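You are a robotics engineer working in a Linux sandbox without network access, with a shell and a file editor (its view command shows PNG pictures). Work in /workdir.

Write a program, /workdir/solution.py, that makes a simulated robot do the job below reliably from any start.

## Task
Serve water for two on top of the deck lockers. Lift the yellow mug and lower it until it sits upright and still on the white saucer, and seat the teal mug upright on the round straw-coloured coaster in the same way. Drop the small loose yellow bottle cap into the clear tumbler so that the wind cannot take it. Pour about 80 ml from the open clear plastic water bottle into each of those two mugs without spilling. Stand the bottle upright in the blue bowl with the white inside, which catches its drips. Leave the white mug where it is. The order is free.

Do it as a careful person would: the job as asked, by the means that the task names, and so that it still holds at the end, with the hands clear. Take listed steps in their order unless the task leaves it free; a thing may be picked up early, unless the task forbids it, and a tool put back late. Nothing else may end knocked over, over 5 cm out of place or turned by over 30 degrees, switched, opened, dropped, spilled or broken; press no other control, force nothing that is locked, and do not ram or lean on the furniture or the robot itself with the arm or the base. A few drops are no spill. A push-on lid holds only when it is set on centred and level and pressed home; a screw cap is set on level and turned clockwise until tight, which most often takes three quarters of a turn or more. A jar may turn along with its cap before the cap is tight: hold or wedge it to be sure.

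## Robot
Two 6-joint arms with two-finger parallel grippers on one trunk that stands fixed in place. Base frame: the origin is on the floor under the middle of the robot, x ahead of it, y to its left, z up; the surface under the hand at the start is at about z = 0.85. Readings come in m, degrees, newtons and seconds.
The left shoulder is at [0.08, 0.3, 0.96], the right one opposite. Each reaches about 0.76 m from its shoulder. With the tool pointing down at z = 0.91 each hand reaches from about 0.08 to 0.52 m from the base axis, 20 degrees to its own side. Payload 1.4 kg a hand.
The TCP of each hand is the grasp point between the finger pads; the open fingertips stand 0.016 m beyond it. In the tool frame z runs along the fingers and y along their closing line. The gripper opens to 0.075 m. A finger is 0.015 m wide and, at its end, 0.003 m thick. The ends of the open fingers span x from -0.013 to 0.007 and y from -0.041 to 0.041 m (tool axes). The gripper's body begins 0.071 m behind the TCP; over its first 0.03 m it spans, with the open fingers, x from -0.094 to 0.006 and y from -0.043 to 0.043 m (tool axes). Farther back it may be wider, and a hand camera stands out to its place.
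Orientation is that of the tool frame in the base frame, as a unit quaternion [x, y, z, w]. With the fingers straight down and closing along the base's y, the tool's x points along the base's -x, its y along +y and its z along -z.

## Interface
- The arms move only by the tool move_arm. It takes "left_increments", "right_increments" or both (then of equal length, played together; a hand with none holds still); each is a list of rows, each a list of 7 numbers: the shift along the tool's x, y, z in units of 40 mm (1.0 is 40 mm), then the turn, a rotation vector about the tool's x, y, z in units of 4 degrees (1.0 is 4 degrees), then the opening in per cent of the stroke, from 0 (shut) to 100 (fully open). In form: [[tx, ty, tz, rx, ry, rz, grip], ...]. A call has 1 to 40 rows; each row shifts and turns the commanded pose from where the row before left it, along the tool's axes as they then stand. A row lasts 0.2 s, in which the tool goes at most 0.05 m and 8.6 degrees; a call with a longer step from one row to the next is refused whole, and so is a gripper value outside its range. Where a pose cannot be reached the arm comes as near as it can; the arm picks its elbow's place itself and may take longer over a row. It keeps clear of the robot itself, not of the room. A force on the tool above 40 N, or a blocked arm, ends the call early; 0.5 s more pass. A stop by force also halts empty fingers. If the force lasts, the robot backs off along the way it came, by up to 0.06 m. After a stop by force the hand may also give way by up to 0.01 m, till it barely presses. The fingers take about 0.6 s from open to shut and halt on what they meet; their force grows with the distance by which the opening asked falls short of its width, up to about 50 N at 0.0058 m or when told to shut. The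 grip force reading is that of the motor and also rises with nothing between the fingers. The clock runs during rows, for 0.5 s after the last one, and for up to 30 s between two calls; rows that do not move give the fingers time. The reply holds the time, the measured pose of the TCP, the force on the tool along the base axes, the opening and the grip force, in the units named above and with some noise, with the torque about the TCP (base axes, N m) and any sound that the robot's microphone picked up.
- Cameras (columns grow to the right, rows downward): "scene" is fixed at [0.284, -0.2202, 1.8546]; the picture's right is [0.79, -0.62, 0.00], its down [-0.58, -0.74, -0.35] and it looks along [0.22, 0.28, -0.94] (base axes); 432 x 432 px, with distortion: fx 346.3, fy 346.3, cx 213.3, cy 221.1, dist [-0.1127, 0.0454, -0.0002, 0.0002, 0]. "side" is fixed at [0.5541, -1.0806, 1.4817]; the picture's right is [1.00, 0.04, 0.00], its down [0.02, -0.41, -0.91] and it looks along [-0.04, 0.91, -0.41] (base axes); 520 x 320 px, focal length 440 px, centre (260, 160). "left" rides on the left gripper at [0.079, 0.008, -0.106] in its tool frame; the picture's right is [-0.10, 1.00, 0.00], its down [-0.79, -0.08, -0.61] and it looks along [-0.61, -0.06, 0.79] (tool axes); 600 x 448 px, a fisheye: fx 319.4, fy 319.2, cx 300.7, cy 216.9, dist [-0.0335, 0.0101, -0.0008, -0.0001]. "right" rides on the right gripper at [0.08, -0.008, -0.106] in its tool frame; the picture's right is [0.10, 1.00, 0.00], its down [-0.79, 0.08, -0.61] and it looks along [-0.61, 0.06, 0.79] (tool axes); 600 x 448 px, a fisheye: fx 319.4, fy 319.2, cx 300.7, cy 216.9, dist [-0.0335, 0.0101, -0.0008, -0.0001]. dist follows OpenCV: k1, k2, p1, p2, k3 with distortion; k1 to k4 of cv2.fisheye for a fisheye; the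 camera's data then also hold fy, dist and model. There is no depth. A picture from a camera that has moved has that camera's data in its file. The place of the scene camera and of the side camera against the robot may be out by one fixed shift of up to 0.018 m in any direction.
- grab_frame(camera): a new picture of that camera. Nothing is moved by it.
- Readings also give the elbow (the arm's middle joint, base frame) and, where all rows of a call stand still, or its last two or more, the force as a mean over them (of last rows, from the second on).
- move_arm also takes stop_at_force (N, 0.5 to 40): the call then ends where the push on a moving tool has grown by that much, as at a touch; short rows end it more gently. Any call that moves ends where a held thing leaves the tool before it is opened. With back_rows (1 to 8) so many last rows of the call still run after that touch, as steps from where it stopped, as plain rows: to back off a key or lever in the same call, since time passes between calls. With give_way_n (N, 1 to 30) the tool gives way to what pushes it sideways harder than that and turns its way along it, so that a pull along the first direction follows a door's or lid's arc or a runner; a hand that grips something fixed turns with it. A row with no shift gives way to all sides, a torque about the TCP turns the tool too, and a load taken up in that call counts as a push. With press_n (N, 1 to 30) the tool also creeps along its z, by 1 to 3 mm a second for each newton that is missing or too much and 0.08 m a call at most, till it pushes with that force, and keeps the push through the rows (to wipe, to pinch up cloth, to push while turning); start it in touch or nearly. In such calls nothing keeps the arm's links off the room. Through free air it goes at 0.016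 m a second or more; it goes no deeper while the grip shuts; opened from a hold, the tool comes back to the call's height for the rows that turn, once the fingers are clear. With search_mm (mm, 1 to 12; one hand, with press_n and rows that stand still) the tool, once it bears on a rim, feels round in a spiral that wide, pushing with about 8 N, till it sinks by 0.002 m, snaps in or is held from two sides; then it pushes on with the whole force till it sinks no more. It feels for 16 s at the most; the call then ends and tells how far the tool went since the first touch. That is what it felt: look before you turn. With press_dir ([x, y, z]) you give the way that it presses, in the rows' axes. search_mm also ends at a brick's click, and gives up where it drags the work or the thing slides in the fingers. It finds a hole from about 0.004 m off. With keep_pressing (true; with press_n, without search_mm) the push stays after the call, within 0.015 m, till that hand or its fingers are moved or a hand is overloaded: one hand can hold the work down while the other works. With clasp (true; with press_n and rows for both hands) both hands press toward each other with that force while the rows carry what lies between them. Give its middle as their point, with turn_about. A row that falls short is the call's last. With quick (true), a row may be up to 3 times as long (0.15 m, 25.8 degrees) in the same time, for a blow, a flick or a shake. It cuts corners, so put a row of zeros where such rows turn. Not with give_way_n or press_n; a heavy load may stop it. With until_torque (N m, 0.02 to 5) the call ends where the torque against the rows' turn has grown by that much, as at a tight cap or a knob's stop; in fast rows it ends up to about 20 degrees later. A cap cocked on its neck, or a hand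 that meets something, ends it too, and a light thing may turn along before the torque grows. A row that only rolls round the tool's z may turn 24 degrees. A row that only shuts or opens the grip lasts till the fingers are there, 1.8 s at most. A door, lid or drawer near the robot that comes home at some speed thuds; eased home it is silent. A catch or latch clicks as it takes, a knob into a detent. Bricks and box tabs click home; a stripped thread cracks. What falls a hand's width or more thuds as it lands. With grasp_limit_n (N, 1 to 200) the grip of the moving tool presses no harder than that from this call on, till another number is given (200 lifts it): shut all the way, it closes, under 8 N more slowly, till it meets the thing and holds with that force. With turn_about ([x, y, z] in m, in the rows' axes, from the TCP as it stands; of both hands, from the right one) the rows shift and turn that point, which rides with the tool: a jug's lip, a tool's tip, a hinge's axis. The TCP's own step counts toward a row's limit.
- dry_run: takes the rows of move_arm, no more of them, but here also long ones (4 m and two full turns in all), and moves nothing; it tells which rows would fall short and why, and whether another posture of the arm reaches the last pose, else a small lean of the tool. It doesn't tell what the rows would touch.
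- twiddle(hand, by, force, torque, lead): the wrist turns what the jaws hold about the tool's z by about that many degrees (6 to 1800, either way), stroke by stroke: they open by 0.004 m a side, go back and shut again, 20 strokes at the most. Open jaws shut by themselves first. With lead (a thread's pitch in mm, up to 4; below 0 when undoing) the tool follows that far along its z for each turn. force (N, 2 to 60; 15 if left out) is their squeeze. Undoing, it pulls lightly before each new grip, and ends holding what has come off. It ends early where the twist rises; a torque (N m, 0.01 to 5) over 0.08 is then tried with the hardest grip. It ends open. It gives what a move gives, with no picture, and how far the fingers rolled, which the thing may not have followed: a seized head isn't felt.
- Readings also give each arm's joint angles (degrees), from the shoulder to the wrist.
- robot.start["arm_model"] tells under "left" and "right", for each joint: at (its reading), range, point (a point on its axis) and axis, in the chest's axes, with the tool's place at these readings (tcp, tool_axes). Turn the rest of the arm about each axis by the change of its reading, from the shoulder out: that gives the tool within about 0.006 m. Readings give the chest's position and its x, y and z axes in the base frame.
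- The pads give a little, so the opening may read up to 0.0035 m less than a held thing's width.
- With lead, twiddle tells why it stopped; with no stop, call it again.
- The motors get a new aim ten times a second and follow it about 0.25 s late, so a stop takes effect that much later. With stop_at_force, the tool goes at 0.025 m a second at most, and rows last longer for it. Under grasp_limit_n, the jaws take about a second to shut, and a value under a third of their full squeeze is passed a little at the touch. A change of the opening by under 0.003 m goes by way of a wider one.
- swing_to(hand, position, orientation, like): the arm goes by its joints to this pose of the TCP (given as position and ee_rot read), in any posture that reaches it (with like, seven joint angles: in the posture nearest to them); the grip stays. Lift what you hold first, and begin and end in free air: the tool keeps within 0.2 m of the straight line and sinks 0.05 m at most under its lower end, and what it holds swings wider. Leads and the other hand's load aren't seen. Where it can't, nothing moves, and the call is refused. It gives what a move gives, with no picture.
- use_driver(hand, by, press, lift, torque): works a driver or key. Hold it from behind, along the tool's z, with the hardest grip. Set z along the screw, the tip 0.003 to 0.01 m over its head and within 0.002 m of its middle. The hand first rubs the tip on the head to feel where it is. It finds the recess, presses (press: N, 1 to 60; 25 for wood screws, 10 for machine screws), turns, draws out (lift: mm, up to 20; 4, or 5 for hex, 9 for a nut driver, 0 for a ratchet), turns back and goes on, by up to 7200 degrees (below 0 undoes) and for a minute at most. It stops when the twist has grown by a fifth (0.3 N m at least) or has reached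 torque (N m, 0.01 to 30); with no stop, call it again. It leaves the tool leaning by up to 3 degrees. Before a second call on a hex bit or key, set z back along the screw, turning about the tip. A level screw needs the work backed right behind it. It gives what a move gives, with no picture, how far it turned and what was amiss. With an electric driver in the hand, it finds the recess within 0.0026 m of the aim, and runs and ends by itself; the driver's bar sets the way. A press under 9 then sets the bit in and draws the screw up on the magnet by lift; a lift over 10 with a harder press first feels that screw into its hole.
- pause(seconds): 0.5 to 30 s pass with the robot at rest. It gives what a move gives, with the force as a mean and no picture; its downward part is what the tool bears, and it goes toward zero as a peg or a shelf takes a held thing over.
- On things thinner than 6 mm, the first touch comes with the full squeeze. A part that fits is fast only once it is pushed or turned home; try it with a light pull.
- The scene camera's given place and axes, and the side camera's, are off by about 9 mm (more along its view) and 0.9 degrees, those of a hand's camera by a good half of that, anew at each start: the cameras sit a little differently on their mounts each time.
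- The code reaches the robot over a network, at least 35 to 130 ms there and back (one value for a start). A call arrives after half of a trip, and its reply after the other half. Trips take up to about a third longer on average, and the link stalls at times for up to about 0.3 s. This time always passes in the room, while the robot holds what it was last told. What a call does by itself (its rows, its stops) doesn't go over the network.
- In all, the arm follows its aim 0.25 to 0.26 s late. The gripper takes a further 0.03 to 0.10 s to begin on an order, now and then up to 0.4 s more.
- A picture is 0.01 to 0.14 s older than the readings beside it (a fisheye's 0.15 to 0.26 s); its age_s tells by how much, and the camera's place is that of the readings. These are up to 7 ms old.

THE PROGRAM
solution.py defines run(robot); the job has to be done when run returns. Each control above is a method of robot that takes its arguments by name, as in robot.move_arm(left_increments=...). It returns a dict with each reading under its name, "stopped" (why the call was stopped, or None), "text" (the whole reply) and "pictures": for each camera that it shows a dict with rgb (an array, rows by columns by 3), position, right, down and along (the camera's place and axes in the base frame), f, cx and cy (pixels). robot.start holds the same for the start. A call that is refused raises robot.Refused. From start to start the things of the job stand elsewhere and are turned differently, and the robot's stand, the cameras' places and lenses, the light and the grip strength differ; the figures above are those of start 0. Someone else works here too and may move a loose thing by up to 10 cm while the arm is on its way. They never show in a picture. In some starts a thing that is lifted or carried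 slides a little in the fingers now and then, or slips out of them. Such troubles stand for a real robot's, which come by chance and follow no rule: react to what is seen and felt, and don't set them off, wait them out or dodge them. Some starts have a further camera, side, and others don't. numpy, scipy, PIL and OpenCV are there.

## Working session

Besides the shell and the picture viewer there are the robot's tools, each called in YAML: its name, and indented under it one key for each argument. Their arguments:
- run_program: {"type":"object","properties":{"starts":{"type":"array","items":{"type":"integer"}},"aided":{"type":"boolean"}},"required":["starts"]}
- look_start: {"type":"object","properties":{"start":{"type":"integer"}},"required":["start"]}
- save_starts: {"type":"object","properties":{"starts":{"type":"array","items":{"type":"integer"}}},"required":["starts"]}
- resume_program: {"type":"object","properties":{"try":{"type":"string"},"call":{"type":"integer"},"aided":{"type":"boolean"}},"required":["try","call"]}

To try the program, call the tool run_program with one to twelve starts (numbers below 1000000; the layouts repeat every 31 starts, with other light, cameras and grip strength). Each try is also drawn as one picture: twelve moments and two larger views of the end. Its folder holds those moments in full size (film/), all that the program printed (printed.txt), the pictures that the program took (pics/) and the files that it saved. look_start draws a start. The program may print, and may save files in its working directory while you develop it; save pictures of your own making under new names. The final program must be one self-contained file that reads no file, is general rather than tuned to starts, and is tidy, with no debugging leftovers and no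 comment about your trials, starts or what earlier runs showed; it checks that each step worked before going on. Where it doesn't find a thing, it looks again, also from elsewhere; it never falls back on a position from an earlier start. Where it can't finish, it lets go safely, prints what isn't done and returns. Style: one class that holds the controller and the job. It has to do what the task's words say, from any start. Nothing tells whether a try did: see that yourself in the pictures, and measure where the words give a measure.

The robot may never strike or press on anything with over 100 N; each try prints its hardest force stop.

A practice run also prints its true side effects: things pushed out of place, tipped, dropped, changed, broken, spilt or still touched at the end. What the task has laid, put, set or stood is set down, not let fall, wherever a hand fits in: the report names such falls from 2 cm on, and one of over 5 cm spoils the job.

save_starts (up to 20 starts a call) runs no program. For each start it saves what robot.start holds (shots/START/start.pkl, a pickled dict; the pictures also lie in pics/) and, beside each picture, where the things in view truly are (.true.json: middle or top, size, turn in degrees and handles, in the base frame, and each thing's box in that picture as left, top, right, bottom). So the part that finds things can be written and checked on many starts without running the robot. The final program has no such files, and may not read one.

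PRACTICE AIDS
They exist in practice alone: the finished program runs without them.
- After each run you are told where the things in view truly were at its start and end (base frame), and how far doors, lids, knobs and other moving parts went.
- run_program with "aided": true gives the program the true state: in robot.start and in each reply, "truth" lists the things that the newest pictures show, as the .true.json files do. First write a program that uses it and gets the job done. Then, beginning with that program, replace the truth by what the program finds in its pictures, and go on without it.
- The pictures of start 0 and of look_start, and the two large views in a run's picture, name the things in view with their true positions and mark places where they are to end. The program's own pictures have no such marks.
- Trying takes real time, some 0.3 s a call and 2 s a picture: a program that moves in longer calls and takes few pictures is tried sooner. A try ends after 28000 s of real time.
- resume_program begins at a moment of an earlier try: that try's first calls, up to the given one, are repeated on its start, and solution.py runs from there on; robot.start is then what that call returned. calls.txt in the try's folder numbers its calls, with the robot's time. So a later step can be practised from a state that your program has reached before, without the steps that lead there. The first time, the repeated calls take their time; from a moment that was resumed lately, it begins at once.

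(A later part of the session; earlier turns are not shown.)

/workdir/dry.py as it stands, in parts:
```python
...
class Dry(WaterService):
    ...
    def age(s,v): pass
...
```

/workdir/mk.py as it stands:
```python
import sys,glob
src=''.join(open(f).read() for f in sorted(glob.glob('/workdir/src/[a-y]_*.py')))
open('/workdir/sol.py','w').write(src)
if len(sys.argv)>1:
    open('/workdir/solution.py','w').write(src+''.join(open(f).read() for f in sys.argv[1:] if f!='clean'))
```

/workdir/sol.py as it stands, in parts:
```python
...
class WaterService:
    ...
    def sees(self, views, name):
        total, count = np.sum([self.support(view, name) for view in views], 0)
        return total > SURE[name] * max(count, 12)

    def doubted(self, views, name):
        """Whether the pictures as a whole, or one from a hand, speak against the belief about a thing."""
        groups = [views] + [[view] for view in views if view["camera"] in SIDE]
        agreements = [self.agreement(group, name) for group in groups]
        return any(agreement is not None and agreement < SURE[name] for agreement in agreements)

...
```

```bash
cd /workdir && ls && cat dry.py && cat dryall.sh && wc -l src/*
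```

```text
a0.txt
a1.txt
ag.py
ag0.pkl
ag1.pkl
ag2.py
bak
bl.py
bl2.py
d0.txt
d1.txt
dbg.py
dry.py
dryall.sh
e.py
e1.py
e2.py
e3.py
e4.py
e5.py
e6.py
e7.py
e8.py
e9.py
ed.py
feat.py
fin.py
fit0.py
fm.py
fm2.py
fm3.py
fm_009_start0.pkl
fm_009_start1.pkl
fm_009_start12.pkl
fm_009_start24.pkl
full.py
k0.py
lg.py
lib0.py
lv.py
lv2.py
mk.py
mkx.sh
mv.py
off.py
ov.py
ov2.py
pics
r0.txt
r12.txt
resume.py
rl.py
rs.py
rs2.py
runs
s1.py
shots
show.sh
sl.py
smoke.py
sol.py
solution.py
src
start0
sv.py
t.py
t1.py
t10.py
t11.py
t12.py
t13.py
t14.py
t15.py
t16.py
t17.py
t2.py
t20.py
t21.py
t22.py
t23.py
t3.py
t4.py
t5.py
t6.py
t7.py
t8.py
t9.py
t9b.py
util.py
v
vw.py
x1.py
x2.py
x3.py
x4.py
"""kinematic dry test of the planner on all layouts"""
import sys,time,traceback
from off import *
class Kin:
    class Refused(Exception): pass
    def __init__(s,start): s.start=start;s.r=dict(start);s.t=0;s.rows=0
    def move_arm(s,**k):
        for h in SIDE:
            if h+'_increments' in k:
                p=np.array(s.r[h+'_position']);R=Rotation.from_quat(s.r[h+'_ee_rot'])
                for row in k[h+'_increments']:
                    assert np.linalg.norm(row[:3])*.04<.05 and np.linalg.norm(row[3:6])*4<8.6
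                    p=p+R.apply(np.array(row[:3])*.04);R=R*Rotation.from_rotvec(np.radians(row[3:6])*4);s.t+=.2
                s.t+=.6;wd=row[6]*.00075
                if wd==0: wd={200:.006,15:.029,45:.06}[s.lim[h] if 'grasp_limit_n' not in k else k['grasp_limit_n']]
                if 'grasp_limit_n' in k:s.lim[h]=k['grasp_limit_n']
                s.r=dict(s.r,**{h+'_position':p,h+'_ee_rot':R.as_quat(),h+'_width':wd,'t':s.t,'stopped':None,'text':''})
        return s.r
    lim={}
def why(w,hand,p):
    S,room=w.arm_spheres(hand,p,w.own_spheres(hand));ob=w.obstacles(hand)
    g=w.gaps(S[:,None],ob);i=g.argmin();g2=w.gaps(S[:,None],w.obstacles())
    print('   ',p[:3]*1000,np.degrees(p[3:]),'room %.1f'%np.degrees(room),np.degrees(w.joints_for(hand,p)[0]),'gap',i,S[i]*1000,'%.1f'%(g[i]*1000),'w/o arm %.1f'%(g2.min()*1000))
class Dry(WaterService):
    def sag(s,h,j): return 0*j+1e-9
    def snap(s,c): return {'camera':c}
    def calibrate_mount(s,v): return True
    def look(s,*c): return [{}]*len(c)
    def agreement(s,v,n): return 1
    def age(s,v): pass
    def check_bottle(s,v=()): pass
    def survey(s):
        if not s.known:
            for n in s.W: s.put(n,s.W[n])
            s.handle=dict(s.Y)
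        for h in SIDE:
            if not s.held[h]: s.travel(h,s.polar(h,*LOOKOUTS[0][h]))
    def splash(s,p,t): super().splash(p,np.radians(90))
    def measure(s,v,n): return 80
    def pick(s,n,g,*a):
        if s.holder(n): return s.holder(n)
        h=super().pick(n,g,*a);p=s.true_pose(h);s.log.append(f'{n[:3]}:{h[0]} p{np.degrees(p[4]):.0f}');return h
    def place(s,h,g):
        n=s.held[h];super().place(h,g)
        if not s.seated(n): s.log.append('@%.2f,%.2f'%tuple(s.foot(n)[:2]))
    def travel(s,h,g,short=0.):
        s.real=True
        try: super().travel(h,g,short)
        except RuntimeError:
            import inspect
            print('   in',[f.function for f in inspect.stack()[1:4]],s.held);why(s,h,s.true_pose(h));why(s,h,g);raise
        finally: s.real=False
    real=False
    def route(s,h,*a):
        P=super().route(h,*a)
        if s.real and P is not None:
            G=s.clearance(h,P,s.own_spheres(h),s.obstacles(h));s.gap=min(s.gap,G[20:60].min())
            if s.held[h] not in(None,'cap'):
                z=(P[:,:3]+s.axes(P)@s.load_frame(h)[0])[:,2].max()-TOP
                if z>(.105 if s.held[h]=='bottle' else .06): s.log.append('^%.0f'%(z*1000))
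        return P
    def plan_pour(s,n,f,l,m):
        r=super().plan_pour(n,f,l,m)
        if m<.01 and r: s.log.append('pour(%.0f,%.0f,%.0fmm)'%(np.degrees(r[0][0]-s.bearing('right',f)),np.degrees(r[0][1]-r[0][0])-90,r[0][2]*1000))
        return r
def perturb(w,i):
    g=np.random.default_rng(i)
    for h in SIDE: w.state[w.slot[h]]=w.spread[w.slot[h]]*g.standard_normal(15).clip(-2,2)*np.r_[[.9]*6,[0]*6,[.3]*3]
    if i>=62:
        n=g.choice(list(w.W))
        for _ in range(200):
            a=g.uniform(0,6.3);p=w.W[n]+g.uniform(.04,.1)*np.array([np.cos(a),np.sin(a),0])
            if .4<p[0]<.75 and min(np.hypot(p[0]-.06,abs(p[1])-.3),9)<.72 and all(np.hypot(*(p-q)[:2])>BODIES[n][0][0]+BODIES[o][0][0]+.025 for o,q in w.W.items() if o!=n): w.W[n]=p;print('moved',n,end=' ');break
if __name__=='__main__':
  for i in map(int,sys.argv[1:]):
    w=Dry(Kin(load(i%31)));w.W,w.Y=layout(i);perturb(w,i);w.log=[];w.gap=1;w.high=0;t0=time.time()
    try: w.serve()
    except Exception: traceback.print_exc()
    print(i,' '.join(w.log),'gap %.0f'%(w.gap*1000),'sim %.0f cpu %.0f'%(w.robot.t,time.time()-t0),flush=True)
export OMP_NUM_THREADS=1; cd /workdir; python mk.py
timeout 560 python dry.py $(seq $1 2 $2) > d0.txt 2>&1 &
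timeout 560 python dry.py $(seq $(($1+1)) 2 $2) > d1.txt 2>&1; wait
cat d0.txt d1.txt | grep -v "Water is served" | sed 's/cap:l p[0-9]* //;s/pour(/(/g;s/bot:r //' | cut -c1-150 | head -${3:-45}
   112 src/a_const.py
   128 src/b_kin.py
   447 src/c_see.py
   153 src/d_find.py
   316 src/e_plan.py
   148 src/f_move.py
   482 src/g_job.py
  1786 total
```

```bash
cd /workdir && python - <<'E'
s=open('dry.py').read()
s=s.replace("    def age(s,v): pass\n","    def age(s,v): pass\n    def sees(s,v,n): return True\n    def doubted(s,*a): return False\n")
open('dry.py','w').write(s)
E
bash dryall.sh 0 30 40
```

```text
0 yel:l p60 @0.55,0.06 p14 tea:r p39 yel:l p38 gap 21 sim 293 cpu 8
2 tea:r p33 yel:l p61 p14 gap 18 sim 267 cpu 7
4 yel:l p54 @0.58,0.07 p14 tea:r p17 yel:l p30 ^72 ^72 gap 18 sim 301 cpu 10
6 yel:l p50 @0.62,0.13 p14 tea:r p16 yel:l p38 gap 21 sim 288 cpu 10
8 yel:l p58 @0.56,0.05 p14 tea:l p25 ^116 ^99 yel:l p58 gap 19 sim 295 cpu 10
10 tea:r p27 yel:l p24 @0.55,0.04 p14 yel:l p29 gap 20 sim 327 cpu 10
12 tea:r p29 yel:l p48 @0.54,0.04 p14 yel:l p16 gap 20 sim 323 cpu 10
14 yel:l p27 @0.63,0.06 p14 tea:r p22 yel:l p31 ^72 ^72 gap 18 sim 315 cpu 9
16 tea:r p33 yel:l p42 @0.56,0.02 p14 yel:l p54 gap 20 sim 310 cpu 8
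18 tea:r p36 yel:l p51 @0.52,0.01 p14 yel:l p44 gap 19 sim 296 cpu 7
20 yel:l p26 @0.53,0.04 p12 tea:r p30 yel:l p36 gap 19 sim 318 cpu 11
22 tea:r p38 yel:l p46 @0.53,0.05 p13 yel:l p41 gap 16 sim 291 cpu 9
24 tea:r p41 yel:l p59 @0.54,0.04 p14 yel:l p50 gap 18 sim 287 cpu 9
26 yel:l p52 @0.54,0.06 p14 tea:r p15 yel:l p16 gap 20 sim 308 cpu 10
28 tea:r p35 yel:l p34 @0.54,0.08 p14 yel:l p38 gap 20 sim 297 cpu 9
30 tea:r p31 yel:l p41 @0.51,0.00 p13 yel:l p47 gap 18 sim 312 cpu 8
1 yel:l p25 @0.63,-0.04 p14 tea:r p18 yel:l p26 gap 20 sim 311 cpu 11
3 tea:l p15 yel:l p62 @0.52,0.04 p14 yel:l p44 gap 20 sim 298 cpu 9
5 yel:l p40 @0.59,0.02 p14 tea:r p33 yel:l p27 ^77 ^79 gap 19 sim 318 cpu 9
7 yel:l p31 @0.62,0.02 p14 tea:r p20 yel:l p39 gap 17 sim 296 cpu 10
9 yel:l p30 @0.67,0.04 p14 tea:r p15 yel:l p32 gap 21 sim 319 cpu 11
11 tea:r p23 yel:l p49 @0.52,0.03 p14 yel:l p52 gap 21 sim 297 cpu 7
13 tea:r p33 ^63 yel:l p62 @0.52,0.03 p14 yel:l p36 gap 20 sim 311 cpu 8
15 tea:l p26 yel:l p62 @0.54,0.06 p14 yel:l p62 gap 19 sim 294 cpu 9
17 tea:r p15 yel:l p57 @0.56,0.05 p13 yel:l p22 gap 19 sim 315 cpu 9
19 tea:r p26 yel:l p48 @0.55,-0.02 p14 yel:l p34 ^62 ^62 gap 19 sim 319 cpu 7
55 s: there is no place to fill the yellow mug
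66 s: there is no place to fill the yellow mug
80 s: there is no place to fill the yellow mug
21 p14 tea:r p21 yel:l p17 ^111 ^102 @0.54,0.06 bot:r p12 yel:l p40 gap 16 sim 396 cpu 34
23 tea:r p23 yel:l p51 p14 (-1,-16,74mm) gap 22 sim 271 cpu 6
25 tea:r p21 yel:l p40 @0.54,0.04 p14 yel:l p37 gap 20 sim 300 cpu 8
27 tea:r p39 yel:l p62 @0.50,0.01 p13 yel:l p50 gap 9 sim 289 cpu 8
29 tea:l p29 yel:l p59 @0.55,0.05 p14 yel:l p53 gap 20 sim 295 cpu 7
```

```bash
cd /workdir && cat src/a_const.py src/f_move.py
```

```text
"""Serves water for two on the deck lockers.

The things are tracked by fitting their outlines to the pictures.  The same filter estimates where the
cameras and the hands truly are, so every grasp and placing is aimed by sight just before it is made.
Lengths are in metres and angles in radians.  A pose is (x, y, z, azimuth, pitch, roll) of a TCP.
"""
from collections import Counter, namedtuple
from itertools import product

import cv2
import numpy as np
from scipy.spatial.transform import Rotation

DEG = np.pi / 180
UP = np.array([0.0, 0.0, 1.0])
BALL = np.array([(np.cos(a) * np.cos(b), np.sin(a) * np.cos(b), np.sin(b))
                 for a in np.arange(8) * np.pi / 4 for b in np.arange(-2, 3) * np.pi / 4])
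TOP = 0.85
SIDE = {"left": 1, "right": -1}
OTHER = {"left": "right", "right": "left"}
SCALE = np.array([1, 1, 1, 0.25, 0.25, 0.25])

# The arms.  Joints are ordered base, shoulder, elbow, wrist pitch, wrist yaw, roll.
BASE = np.array([0.06, 0.3, 0.96])
UPPER_ARM, FOREARM, WRIST = 0.264, np.array([-0.06, 0.245]), 0.074
TOOL = np.array([0.044, 0.0, 0.1663])
JOINT_RANGE = np.array([[-140, -80, 16, -88, -88, -118], [140, 115, 173, 88, 88, 118]]) * DEG
JOINT_LOW = np.array([-120, -60, 17, -79, -82, -112]) * DEG
JOINT_HIGH = np.array([120, 110, 168, 85, 82, 112]) * DEG
# An arm reaches this far from shoulder to wrist; a pose up to SHORTFALL beyond that is taken as nearly as it goes.
LONGEST, SHORTFALL = 0.5095, 0.008
# The joints' stiffness in N m per radian, and the most by which a hand that is free trails its aim.
STIFFNESS, LONGEST_SAG = np.array([80.0, 80.0, 80.0, 10.0, 10.0, 10.0]), 0.09
STROKE = 0.075
APEX = np.array([0.003, 0.0, 0.016])

# Places for a hand: azimuth and radius from its arm's base, height, pitch, and perhaps yaw and roll.
PARKED = (55, 0.3, 1.1, 60)
LOOKOUTS = [dict.fromkeys(SIDE, (-10, 0.3, 1.12, 66)), {"left": (-30, 0.4, 1.13, 55)}, {"right": (-30, 0.4, 1.13, 55)},
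            dict.fromkeys(SIDE, (0, 0.45, 1.16, 45, 0, -90))]

# Spheres (x, y, z, radius) round a finger, with y counted from its pad, and round the rest of a hand.
FINGER = np.array([[-0.001, 0.002, 0.009, 0.008], [-0.004, 0.007, -0.012, 0.011], [-0.008, 0.011, -0.033, 0.015],
                   [-0.011, 0.016, -0.052, 0.019], [-0.048, 0.012, -0.048, 0.020]])
PALM = np.array([[-0.012, 0.022, -0.075, 0.024], [-0.012, -0.022, -0.075, 0.024], [-0.08, 0.022, -0.072, 0.026],
                 [-0.08, -0.022, -0.072, 0.026], [-0.044, 0, -0.11, 0.035], [-0.044, 0, -0.166, 0.04],
                 [0.015, 0, -0.117, 0.012], [0.048, 0, -0.117, 0.012], [0.083, 0, -0.115, 0.018]])
# Corners of a finger, and its two edges as the hand's camera sees them, from the tip back.
FINGER_HULL = np.array([[0.007, 0, 0.017], [-0.01, 0, 0.017], [0.007, 0.004, 0.017], [-0.066, 0, -0.04],
                        [-0.1, 0, -0.06], [0.007, 0, -0.06], [0.007, 0.034, -0.06], [0.007, 0.018, -0.022]])
FINGER_EDGES = np.array([[[-0.010, 0, 0.0049], [-0.016, 0, -0.0021], [-0.024, 0.0006, -0.0101],
                          [-0.032, 0.0013, -0.0181], [-0.040, 0.002, -0.0261]],
                         [[0.006, 0.0059, 0.0039], [0.006, 0.0073, -0.0041], [0.006, 0.0089, -0.0121],
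                          [0.006, 0.0121, -0.0201], [0.006, 0.0155, -0.0281]]])

# Colour channels: weights of red, green and blue, and the step that makes a clear edge.
CHANNELS = {"yellow": ([0.5, 0.5, -1.0], 40), "teal": ([-0.6, 1.0, -0.4], 12), "white": ([0.6, 0.4, 0.0], 40),
            "red": ([1.0, 0.0, 0.0], 20), "green": ([-0.5, 1.0, -0.5], 10), "pale": ([1.0, 0.0, -0.45], 12),
            "blue": ([-0.5, -0.5, 1.0], 25), "band": ([0.5, 0.5, -1.0], 40)}
AGAINST_DARK = ("white", "red", "pale")
BEHIND = 2.2

# Outlines: (kind, radius, height, channel, sign).  A "ring" is seen whole, "top" and "foot" are the arcs that
# bound a body, "face" is an arc across its front, "side" its two flanks; sign 1 is stronger inside or above.
OUTLINES = {
    "bowl": [("ring", 0.0649, 0.0561, "red", 1), ("ring", 0.0636, 0.0566, "blue", -1)],
    "saucer": [("ring", 0.0753, 0.0189, "white", 1)],
    "yellow mug": [("top", 0.0396, 0.089, "yellow", 1), ("side", 0.038, (0.01, 0.08), "yellow", 1),
                   ("foot", 0.0365, 0.0025, "yellow", 1), ("ring", 0.0346, 0.0864, "yellow", -1)],
    "teal mug": [("top", 0.0396, 0.089, "teal", 1), ("side", 0.038, (0.01, 0.08), "teal", 1),
                 ("foot", 0.0365, 0.0025, "teal", 1), ("ring", 0.0353, 0.0869, "teal", -1)],
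    "coaster": [("ring", 0.0475, 0.0024, "yellow", 1)],
    "bottle": [("side", 0.0323, (0.01, 0.135), "pale", 1), ("foot", 0.0312, 0.002, "pale", 1),
               ("face", 0.0328, 0.0617, "green", 1), ("side", 0.0328, (0.064, 0.078), "green", 1),
               ("top", 0.0164, 0.1988, "band", 1), ("foot", 0.0154, 0.1964, "band", 1)],
    "white mug": [("top", 0.0398, 0.0884, "white", 1), ("side", 0.0384, (0.01, 0.08), "white", 1),
                  ("foot", 0.0371, 0.0023, "white", 1)],
    "cap": [("top", 0.0152, 0.0112, "yellow", 1), ("foot", 0.0151, 0.0, "yellow", 1)],
    "tumbler": [("top", 0.0378, 0.09, "pale", 1), ("side", 0.0394, (0.06, 0.088), "pale", 1),
                ("foot", 0.0384, 0.0513, "pale", 1)],
}
# Bodies as upright cylinders (radius, height).
BODIES = {"saucer": [(0.075, 0.02)], "bowl": [(0.068, 0.059)], "coaster": [(0.047, 0.005)],
          "yellow mug": [(0.039, 0.088)], "teal mug": [(0.039, 0.088)], "white mug": [(0.039, 0.088)],
          "bottle": [(0.032, 0.16), (0.02, 0.213)], "tumbler": [(0.04, 0.092)], "cap": [(0.016, 0.013)]}
# Where each thing is to end, and how high above the lockers it rests there.
SEATS = {"cap": ("tumbler", 0.012), "teal mug": ("coaster", 0.005), "yellow mug": ("saucer", 0.006),
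         "bottle": ("bowl", 0.007)}
AREA = (np.array([0.61, -0.02, TOP]), (0.25, 0.57))
MUGS = ("yellow mug", "teal mug", "white mug")
HANDLE = np.array([[0.050, 0.072], [0.063, 0.069], [0.072, 0.058], [0.072, 0.044], [0.064, 0.030], [0.050, 0.022]])
# Things that the scene camera alone finds, and the edge evidence that shows a thing to be in its place.
PLAIN = ("bowl", "saucer", "yellow mug", "teal mug", "coaster", "cap")
SURE = {**dict.fromkeys(OUTLINES, 0.35), "bottle": 0.22}

# Grasps: opening, the tool's pitch (least, best, most, in degrees), range of the held width, force, weight.
Grip = namedtuple("Grip", "opening pitches widths force weight")
GRIPS = {"cap": Grip(0.055, (45, 66, 70), (0.02, 0.036), 15, 0.0),
         "bottle": Grip(STROKE, (4, 12, 20), (0.05, 0.068), 45, 4.6),
         **dict.fromkeys(MUGS[:2], Grip(0.04, (15, 62, 62), (0.0008, 0.02), 200, 2.5))}
# The bottle tapers: its widths at the neck and on the shoulder, and the heights at which it has them.
TAPER = ([0.026, 0.05], [0.19, 0.148])
# A way to take a thing: the hand, the grasp, how good it is, and how high the thing must rise on its way.
Plan = namedtuple("Plan", "hand grasp merit peak")

# Pouring: millilitres to a mug, and to a splash for each radian more; a tilt at which nothing flows, that at which
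# the full bottle begins to run, and those that are planned for; how far out the soft arm can hold the full bottle,
# and a mug's inner radius and floor.
SERVING, YIELD, DRY_TILT, FIRST_FLOW = 80.0, 12.5 / DEG, 66 * DEG, 80 * DEG
POUR_TILTS = np.linspace(DRY_TILT, 100 * DEG, 35)
BOTTLE_REACH, MUG_BORE, MUG_FLOOR = 0.665, 0.0345, 0.006

    # ------------------------------------------------------------------ moving

    def sag(self, hand, joints):
        """How far each joint gives way, in radians for each newton of load."""
        position, axes = self.forward(hand, joints[..., None, :] + np.r_[np.zeros((1, 6)), 1e-4 * np.eye(6)])
        heights = (position + axes @ self.load_centre[hand])[..., 2]
        return (heights[..., 1:] - heights[..., :1]) / 1e-4 / STIFFNESS

    def play(self, hand, joints, weights=None, **options):
        """Runs through these joint readings, one a row, aiming past them by what the load will sag."""
        joints = np.array(joints)
        weights = np.broadcast_to(self.weight[hand] if weights is None else weights, len(joints))
        aims = joints + self.trim[hand] + self.sag(hand, joints) * weights[:, None]
        frames = [self.command[hand]]
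        for position, axes in zip(*self.forward(hand, np.clip(aims, *JOINT_RANGE))):
            start, turned = frames[-1]
            turn = Rotation.from_matrix(turned.T @ axes).as_rotvec()
            parts = int(max(np.linalg.norm(position - start) / 0.048, np.linalg.norm(turn) / (8.3 * DEG))) + 1
            frames += [(start + share * (position - start), turned @ Rotation.from_rotvec(share * turn).as_matrix())
                       for share in np.arange(1, parts + 1) / parts]
        self.wanted[hand] = joints[-1]
        for first in range(1, len(frames), 40):
            self.send(hand, frames[first:first + 40], **options)

    def send(self, hand, frames, **options):
        """One call that leads the hand's aim through these frames.  Raises if the arm or its load did not follow."""
        rows = [[*(position - start) @ turned / 0.04, *Rotation.from_matrix(turned.T @ axes).as_rotvec() / (4 * DEG),
                 100 * self.opening[hand] / STROKE]
                for (start, turned), (position, axes) in zip([self.command[hand]] + frames, frames)]
        width = self.reply[hand + "_width"]
        self.reply = self.robot.move_arm(**{hand + "_increments": np.array(rows).tolist()}, **options)
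        self.command[hand] = frames[-1]
        mishap = self.held[hand] and self.feel_load(hand, width)
        stop = mishap or self.reply["stopped"] or ("out of reach" if "out of reach" in self.reply["text"] else "")
        if self.held[hand] and "blocked" in stop and f"row {len(rows)} " in stop:
            # An arm that only sags under its load can count as blocked once the rows are done, and then sinks.
            # If it rises to its aim again, nothing is in its way.
            self.swing(hand, *frames[-1])
            if np.linalg.norm(frames[-1][0] - self.reading(hand)[0]) < LONGEST_SAG:
                return
        if stop:
            self.resume(hand)
            raise RuntimeError(f"the {hand} arm stopped: {stop}")

    def feel_load(self, hand, width_before):
        """Tells from the fingers' opening whether the load has slipped out, or has run down to where it tapers."""
        name, width = self.held[hand], self.reply[hand + "_width"]
        if width < min(GRIPS[name].widths[0], 0.7 * TAPER[0][0]):
            self.drop_load(hand)
            return f"the {name} has slipped out"
        if name == "bottle" and width < TAPER[0][1]:
            frame = self.load_frame(hand)
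            self.set_load(hand, self.slid(frame, np.interp(width, *TAPER) - self.hold_height(frame)))
            self.weight[hand] *= self.thing_frame(name)[0][2] > TOP + 0.015
            if width_before >= TAPER[0][1]:
                return "the bottle has run down to its shoulder"
        return None

    def swing(self, hand, position, axes):
        """Gives the hand a new aim close by, whatever its aim was."""
        self.reply = self.robot.swing_to(hand=hand, position=position.tolist(), like=self.reply[hand + "_joint angles"],
                                         orientation=Rotation.from_matrix(axes).as_quat().tolist())
        self.command[hand] = position, axes

    def resume(self, hand):
        """After a stop the robot's own aim is unknown, so this sets a new one where the arm is."""
        self.wanted[hand], self.trim[hand] = self.read_joints(hand), np.zeros(6)
        aim = self.wanted[hand] + self.sag(hand, self.wanted[hand]) * self.weight[hand]
        self.command[hand] = self.reading(hand)
        self.swing(hand, *self.forward(hand, np.clip(aim, *JOINT_RANGE)))

    def follow(self, hand, poses, speed):
        """Goes along a path of poses at about this speed, starting and stopping gently."""
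        lengths = np.r_[0, np.cumsum(np.linalg.norm(np.diff(poses, axis=0) * SCALE, axis=-1))]
        count = int(lengths[-1] / (0.2 * speed)) + 3
        paces = np.minimum(np.minimum(np.arange(count) + 1, count - np.arange(count)), 3)
        stations = np.r_[np.cumsum(paces) / paces.sum(), 1] * lengths[-1]
        joints, room = self.joints_for(hand, np.array([np.interp(stations, lengths, part) for part in poses.T]).T)
        if room[-1] < -3 * DEG:
            raise RuntimeError(f"the {hand} arm cannot reach")
        self.play(hand, joints)

    def glide(self, hand, pose, tolerance=0.0015):
        """A short straight move, corrected until the readings agree with it."""
        self.follow(hand, np.array([self.as_pose(*self.true_frame(hand, self.wanted[hand])), pose]), 0.045)
        self.settle(hand, tolerance)

    def settle(self, hand, tolerance=0.0015):
        """Aims past the wanted joint readings by what friction holds back; what is left over is put down to weight."""
        joints, most = self.wanted[hand], 0.25 / STIFFNESS + DEG
        for _ in range(3):
            if np.linalg.norm(self.forward(hand, joints)[0] - self.reading(hand)[0]) < tolerance:
                break
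            trim = self.trim[hand] + 0.9 * (joints - self.read_joints(hand))
            self.trim[hand] = np.clip(trim, -most, most)
            if self.held[hand] not in (None, "cap"):
                sag = self.sag(hand, joints)
                self.weight[hand] = np.clip(self.weight[hand] + (trim - self.trim[hand]) @ sag / (sag @ sag), 0, 6)
            self.play(hand, [joints] * 2)

    def travel(self, hand, goal, short=0.0):
        """Goes to a pose by a free way, or to where so much of the way is left."""
        carrying = self.held[hand] not in (None, "cap")
        poses = self.route(hand, self.true_pose(hand), goal, self.own_spheres(hand), self.obstacles(hand), carrying)
        if poses is None:
            raise RuntimeError(f"the {hand} arm has no free way")
        left = np.r_[np.cumsum(np.linalg.norm(np.diff(poses, axis=0) * SCALE, axis=-1)[::-1])[::-1], 0]
        if short and left[0] < short + 0.04:
            return
        self.trim[hand] = np.zeros(6)
        self.follow(hand, poses[left >= short], 0.1 if carrying else 0.2)

    def sweep(self, hand, pose):
        """Goes to a pose by turning the joints evenly; for moves that keep away from the lockers."""
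        start, goal = self.wanted[hand], self.joints_for(hand, pose)[0]
        steps = np.linspace(0, 1, int(np.abs(goal - start).max() / (7 * DEG)) + 3)[1:]
        self.play(hand, start + np.r_[steps, 1][:, None] * (goal - start))

    def park(self, hand):
        pose = self.polar(hand, *PARKED)
        if not self.held[hand] and np.linalg.norm(self.true_pose(hand)[:3] - pose[:3]) > 0.05:
            self.travel(hand, pose)

    def grip(self, hand, opening, rows=4, **options):
        self.opening[hand] = opening
        self.play(hand, [self.wanted[hand]] * rows, **options)

    def take_load(self, hand, name):
        """From now on the thing is tracked in the tool's axes."""
        position, axes = self.true_frame(hand)
        foot, slot = (self.foot(name) - position) @ axes, self.slot[hand, "load"]
        if name not in MUGS:
            foot[1] = 0
        self.restart((hand, "load"), np.r_[foot, Rotation.from_matrix(axes.T).as_rotvec()], [0.0015] * 3 + [DEG] * 3)
        self.covariance[slot, slot] += self.slide(hand, 0.002, (8 if name in MUGS else 2) * DEG)
        self.load_centre[hand] = foot + axes[2] * BODIES[name][0][1] * 0.45
        self.held[hand], self.first_hold[hand] = name, self.load_frame(hand)
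        self.forget(name)

    def drop_load(self, hand):
        """From now on the hand's load is tracked where it stands."""
        name = self.held[hand]
        foot, axes = self.thing_frame(name)
        if name in self.handle:
            self.handle[name] += np.arctan2(axes[1, 0], axes[0, 0])
        self.held[hand], self.weight[hand] = None, 0.0
        self.put(name, self.resting(name, foot), 0.012)
```

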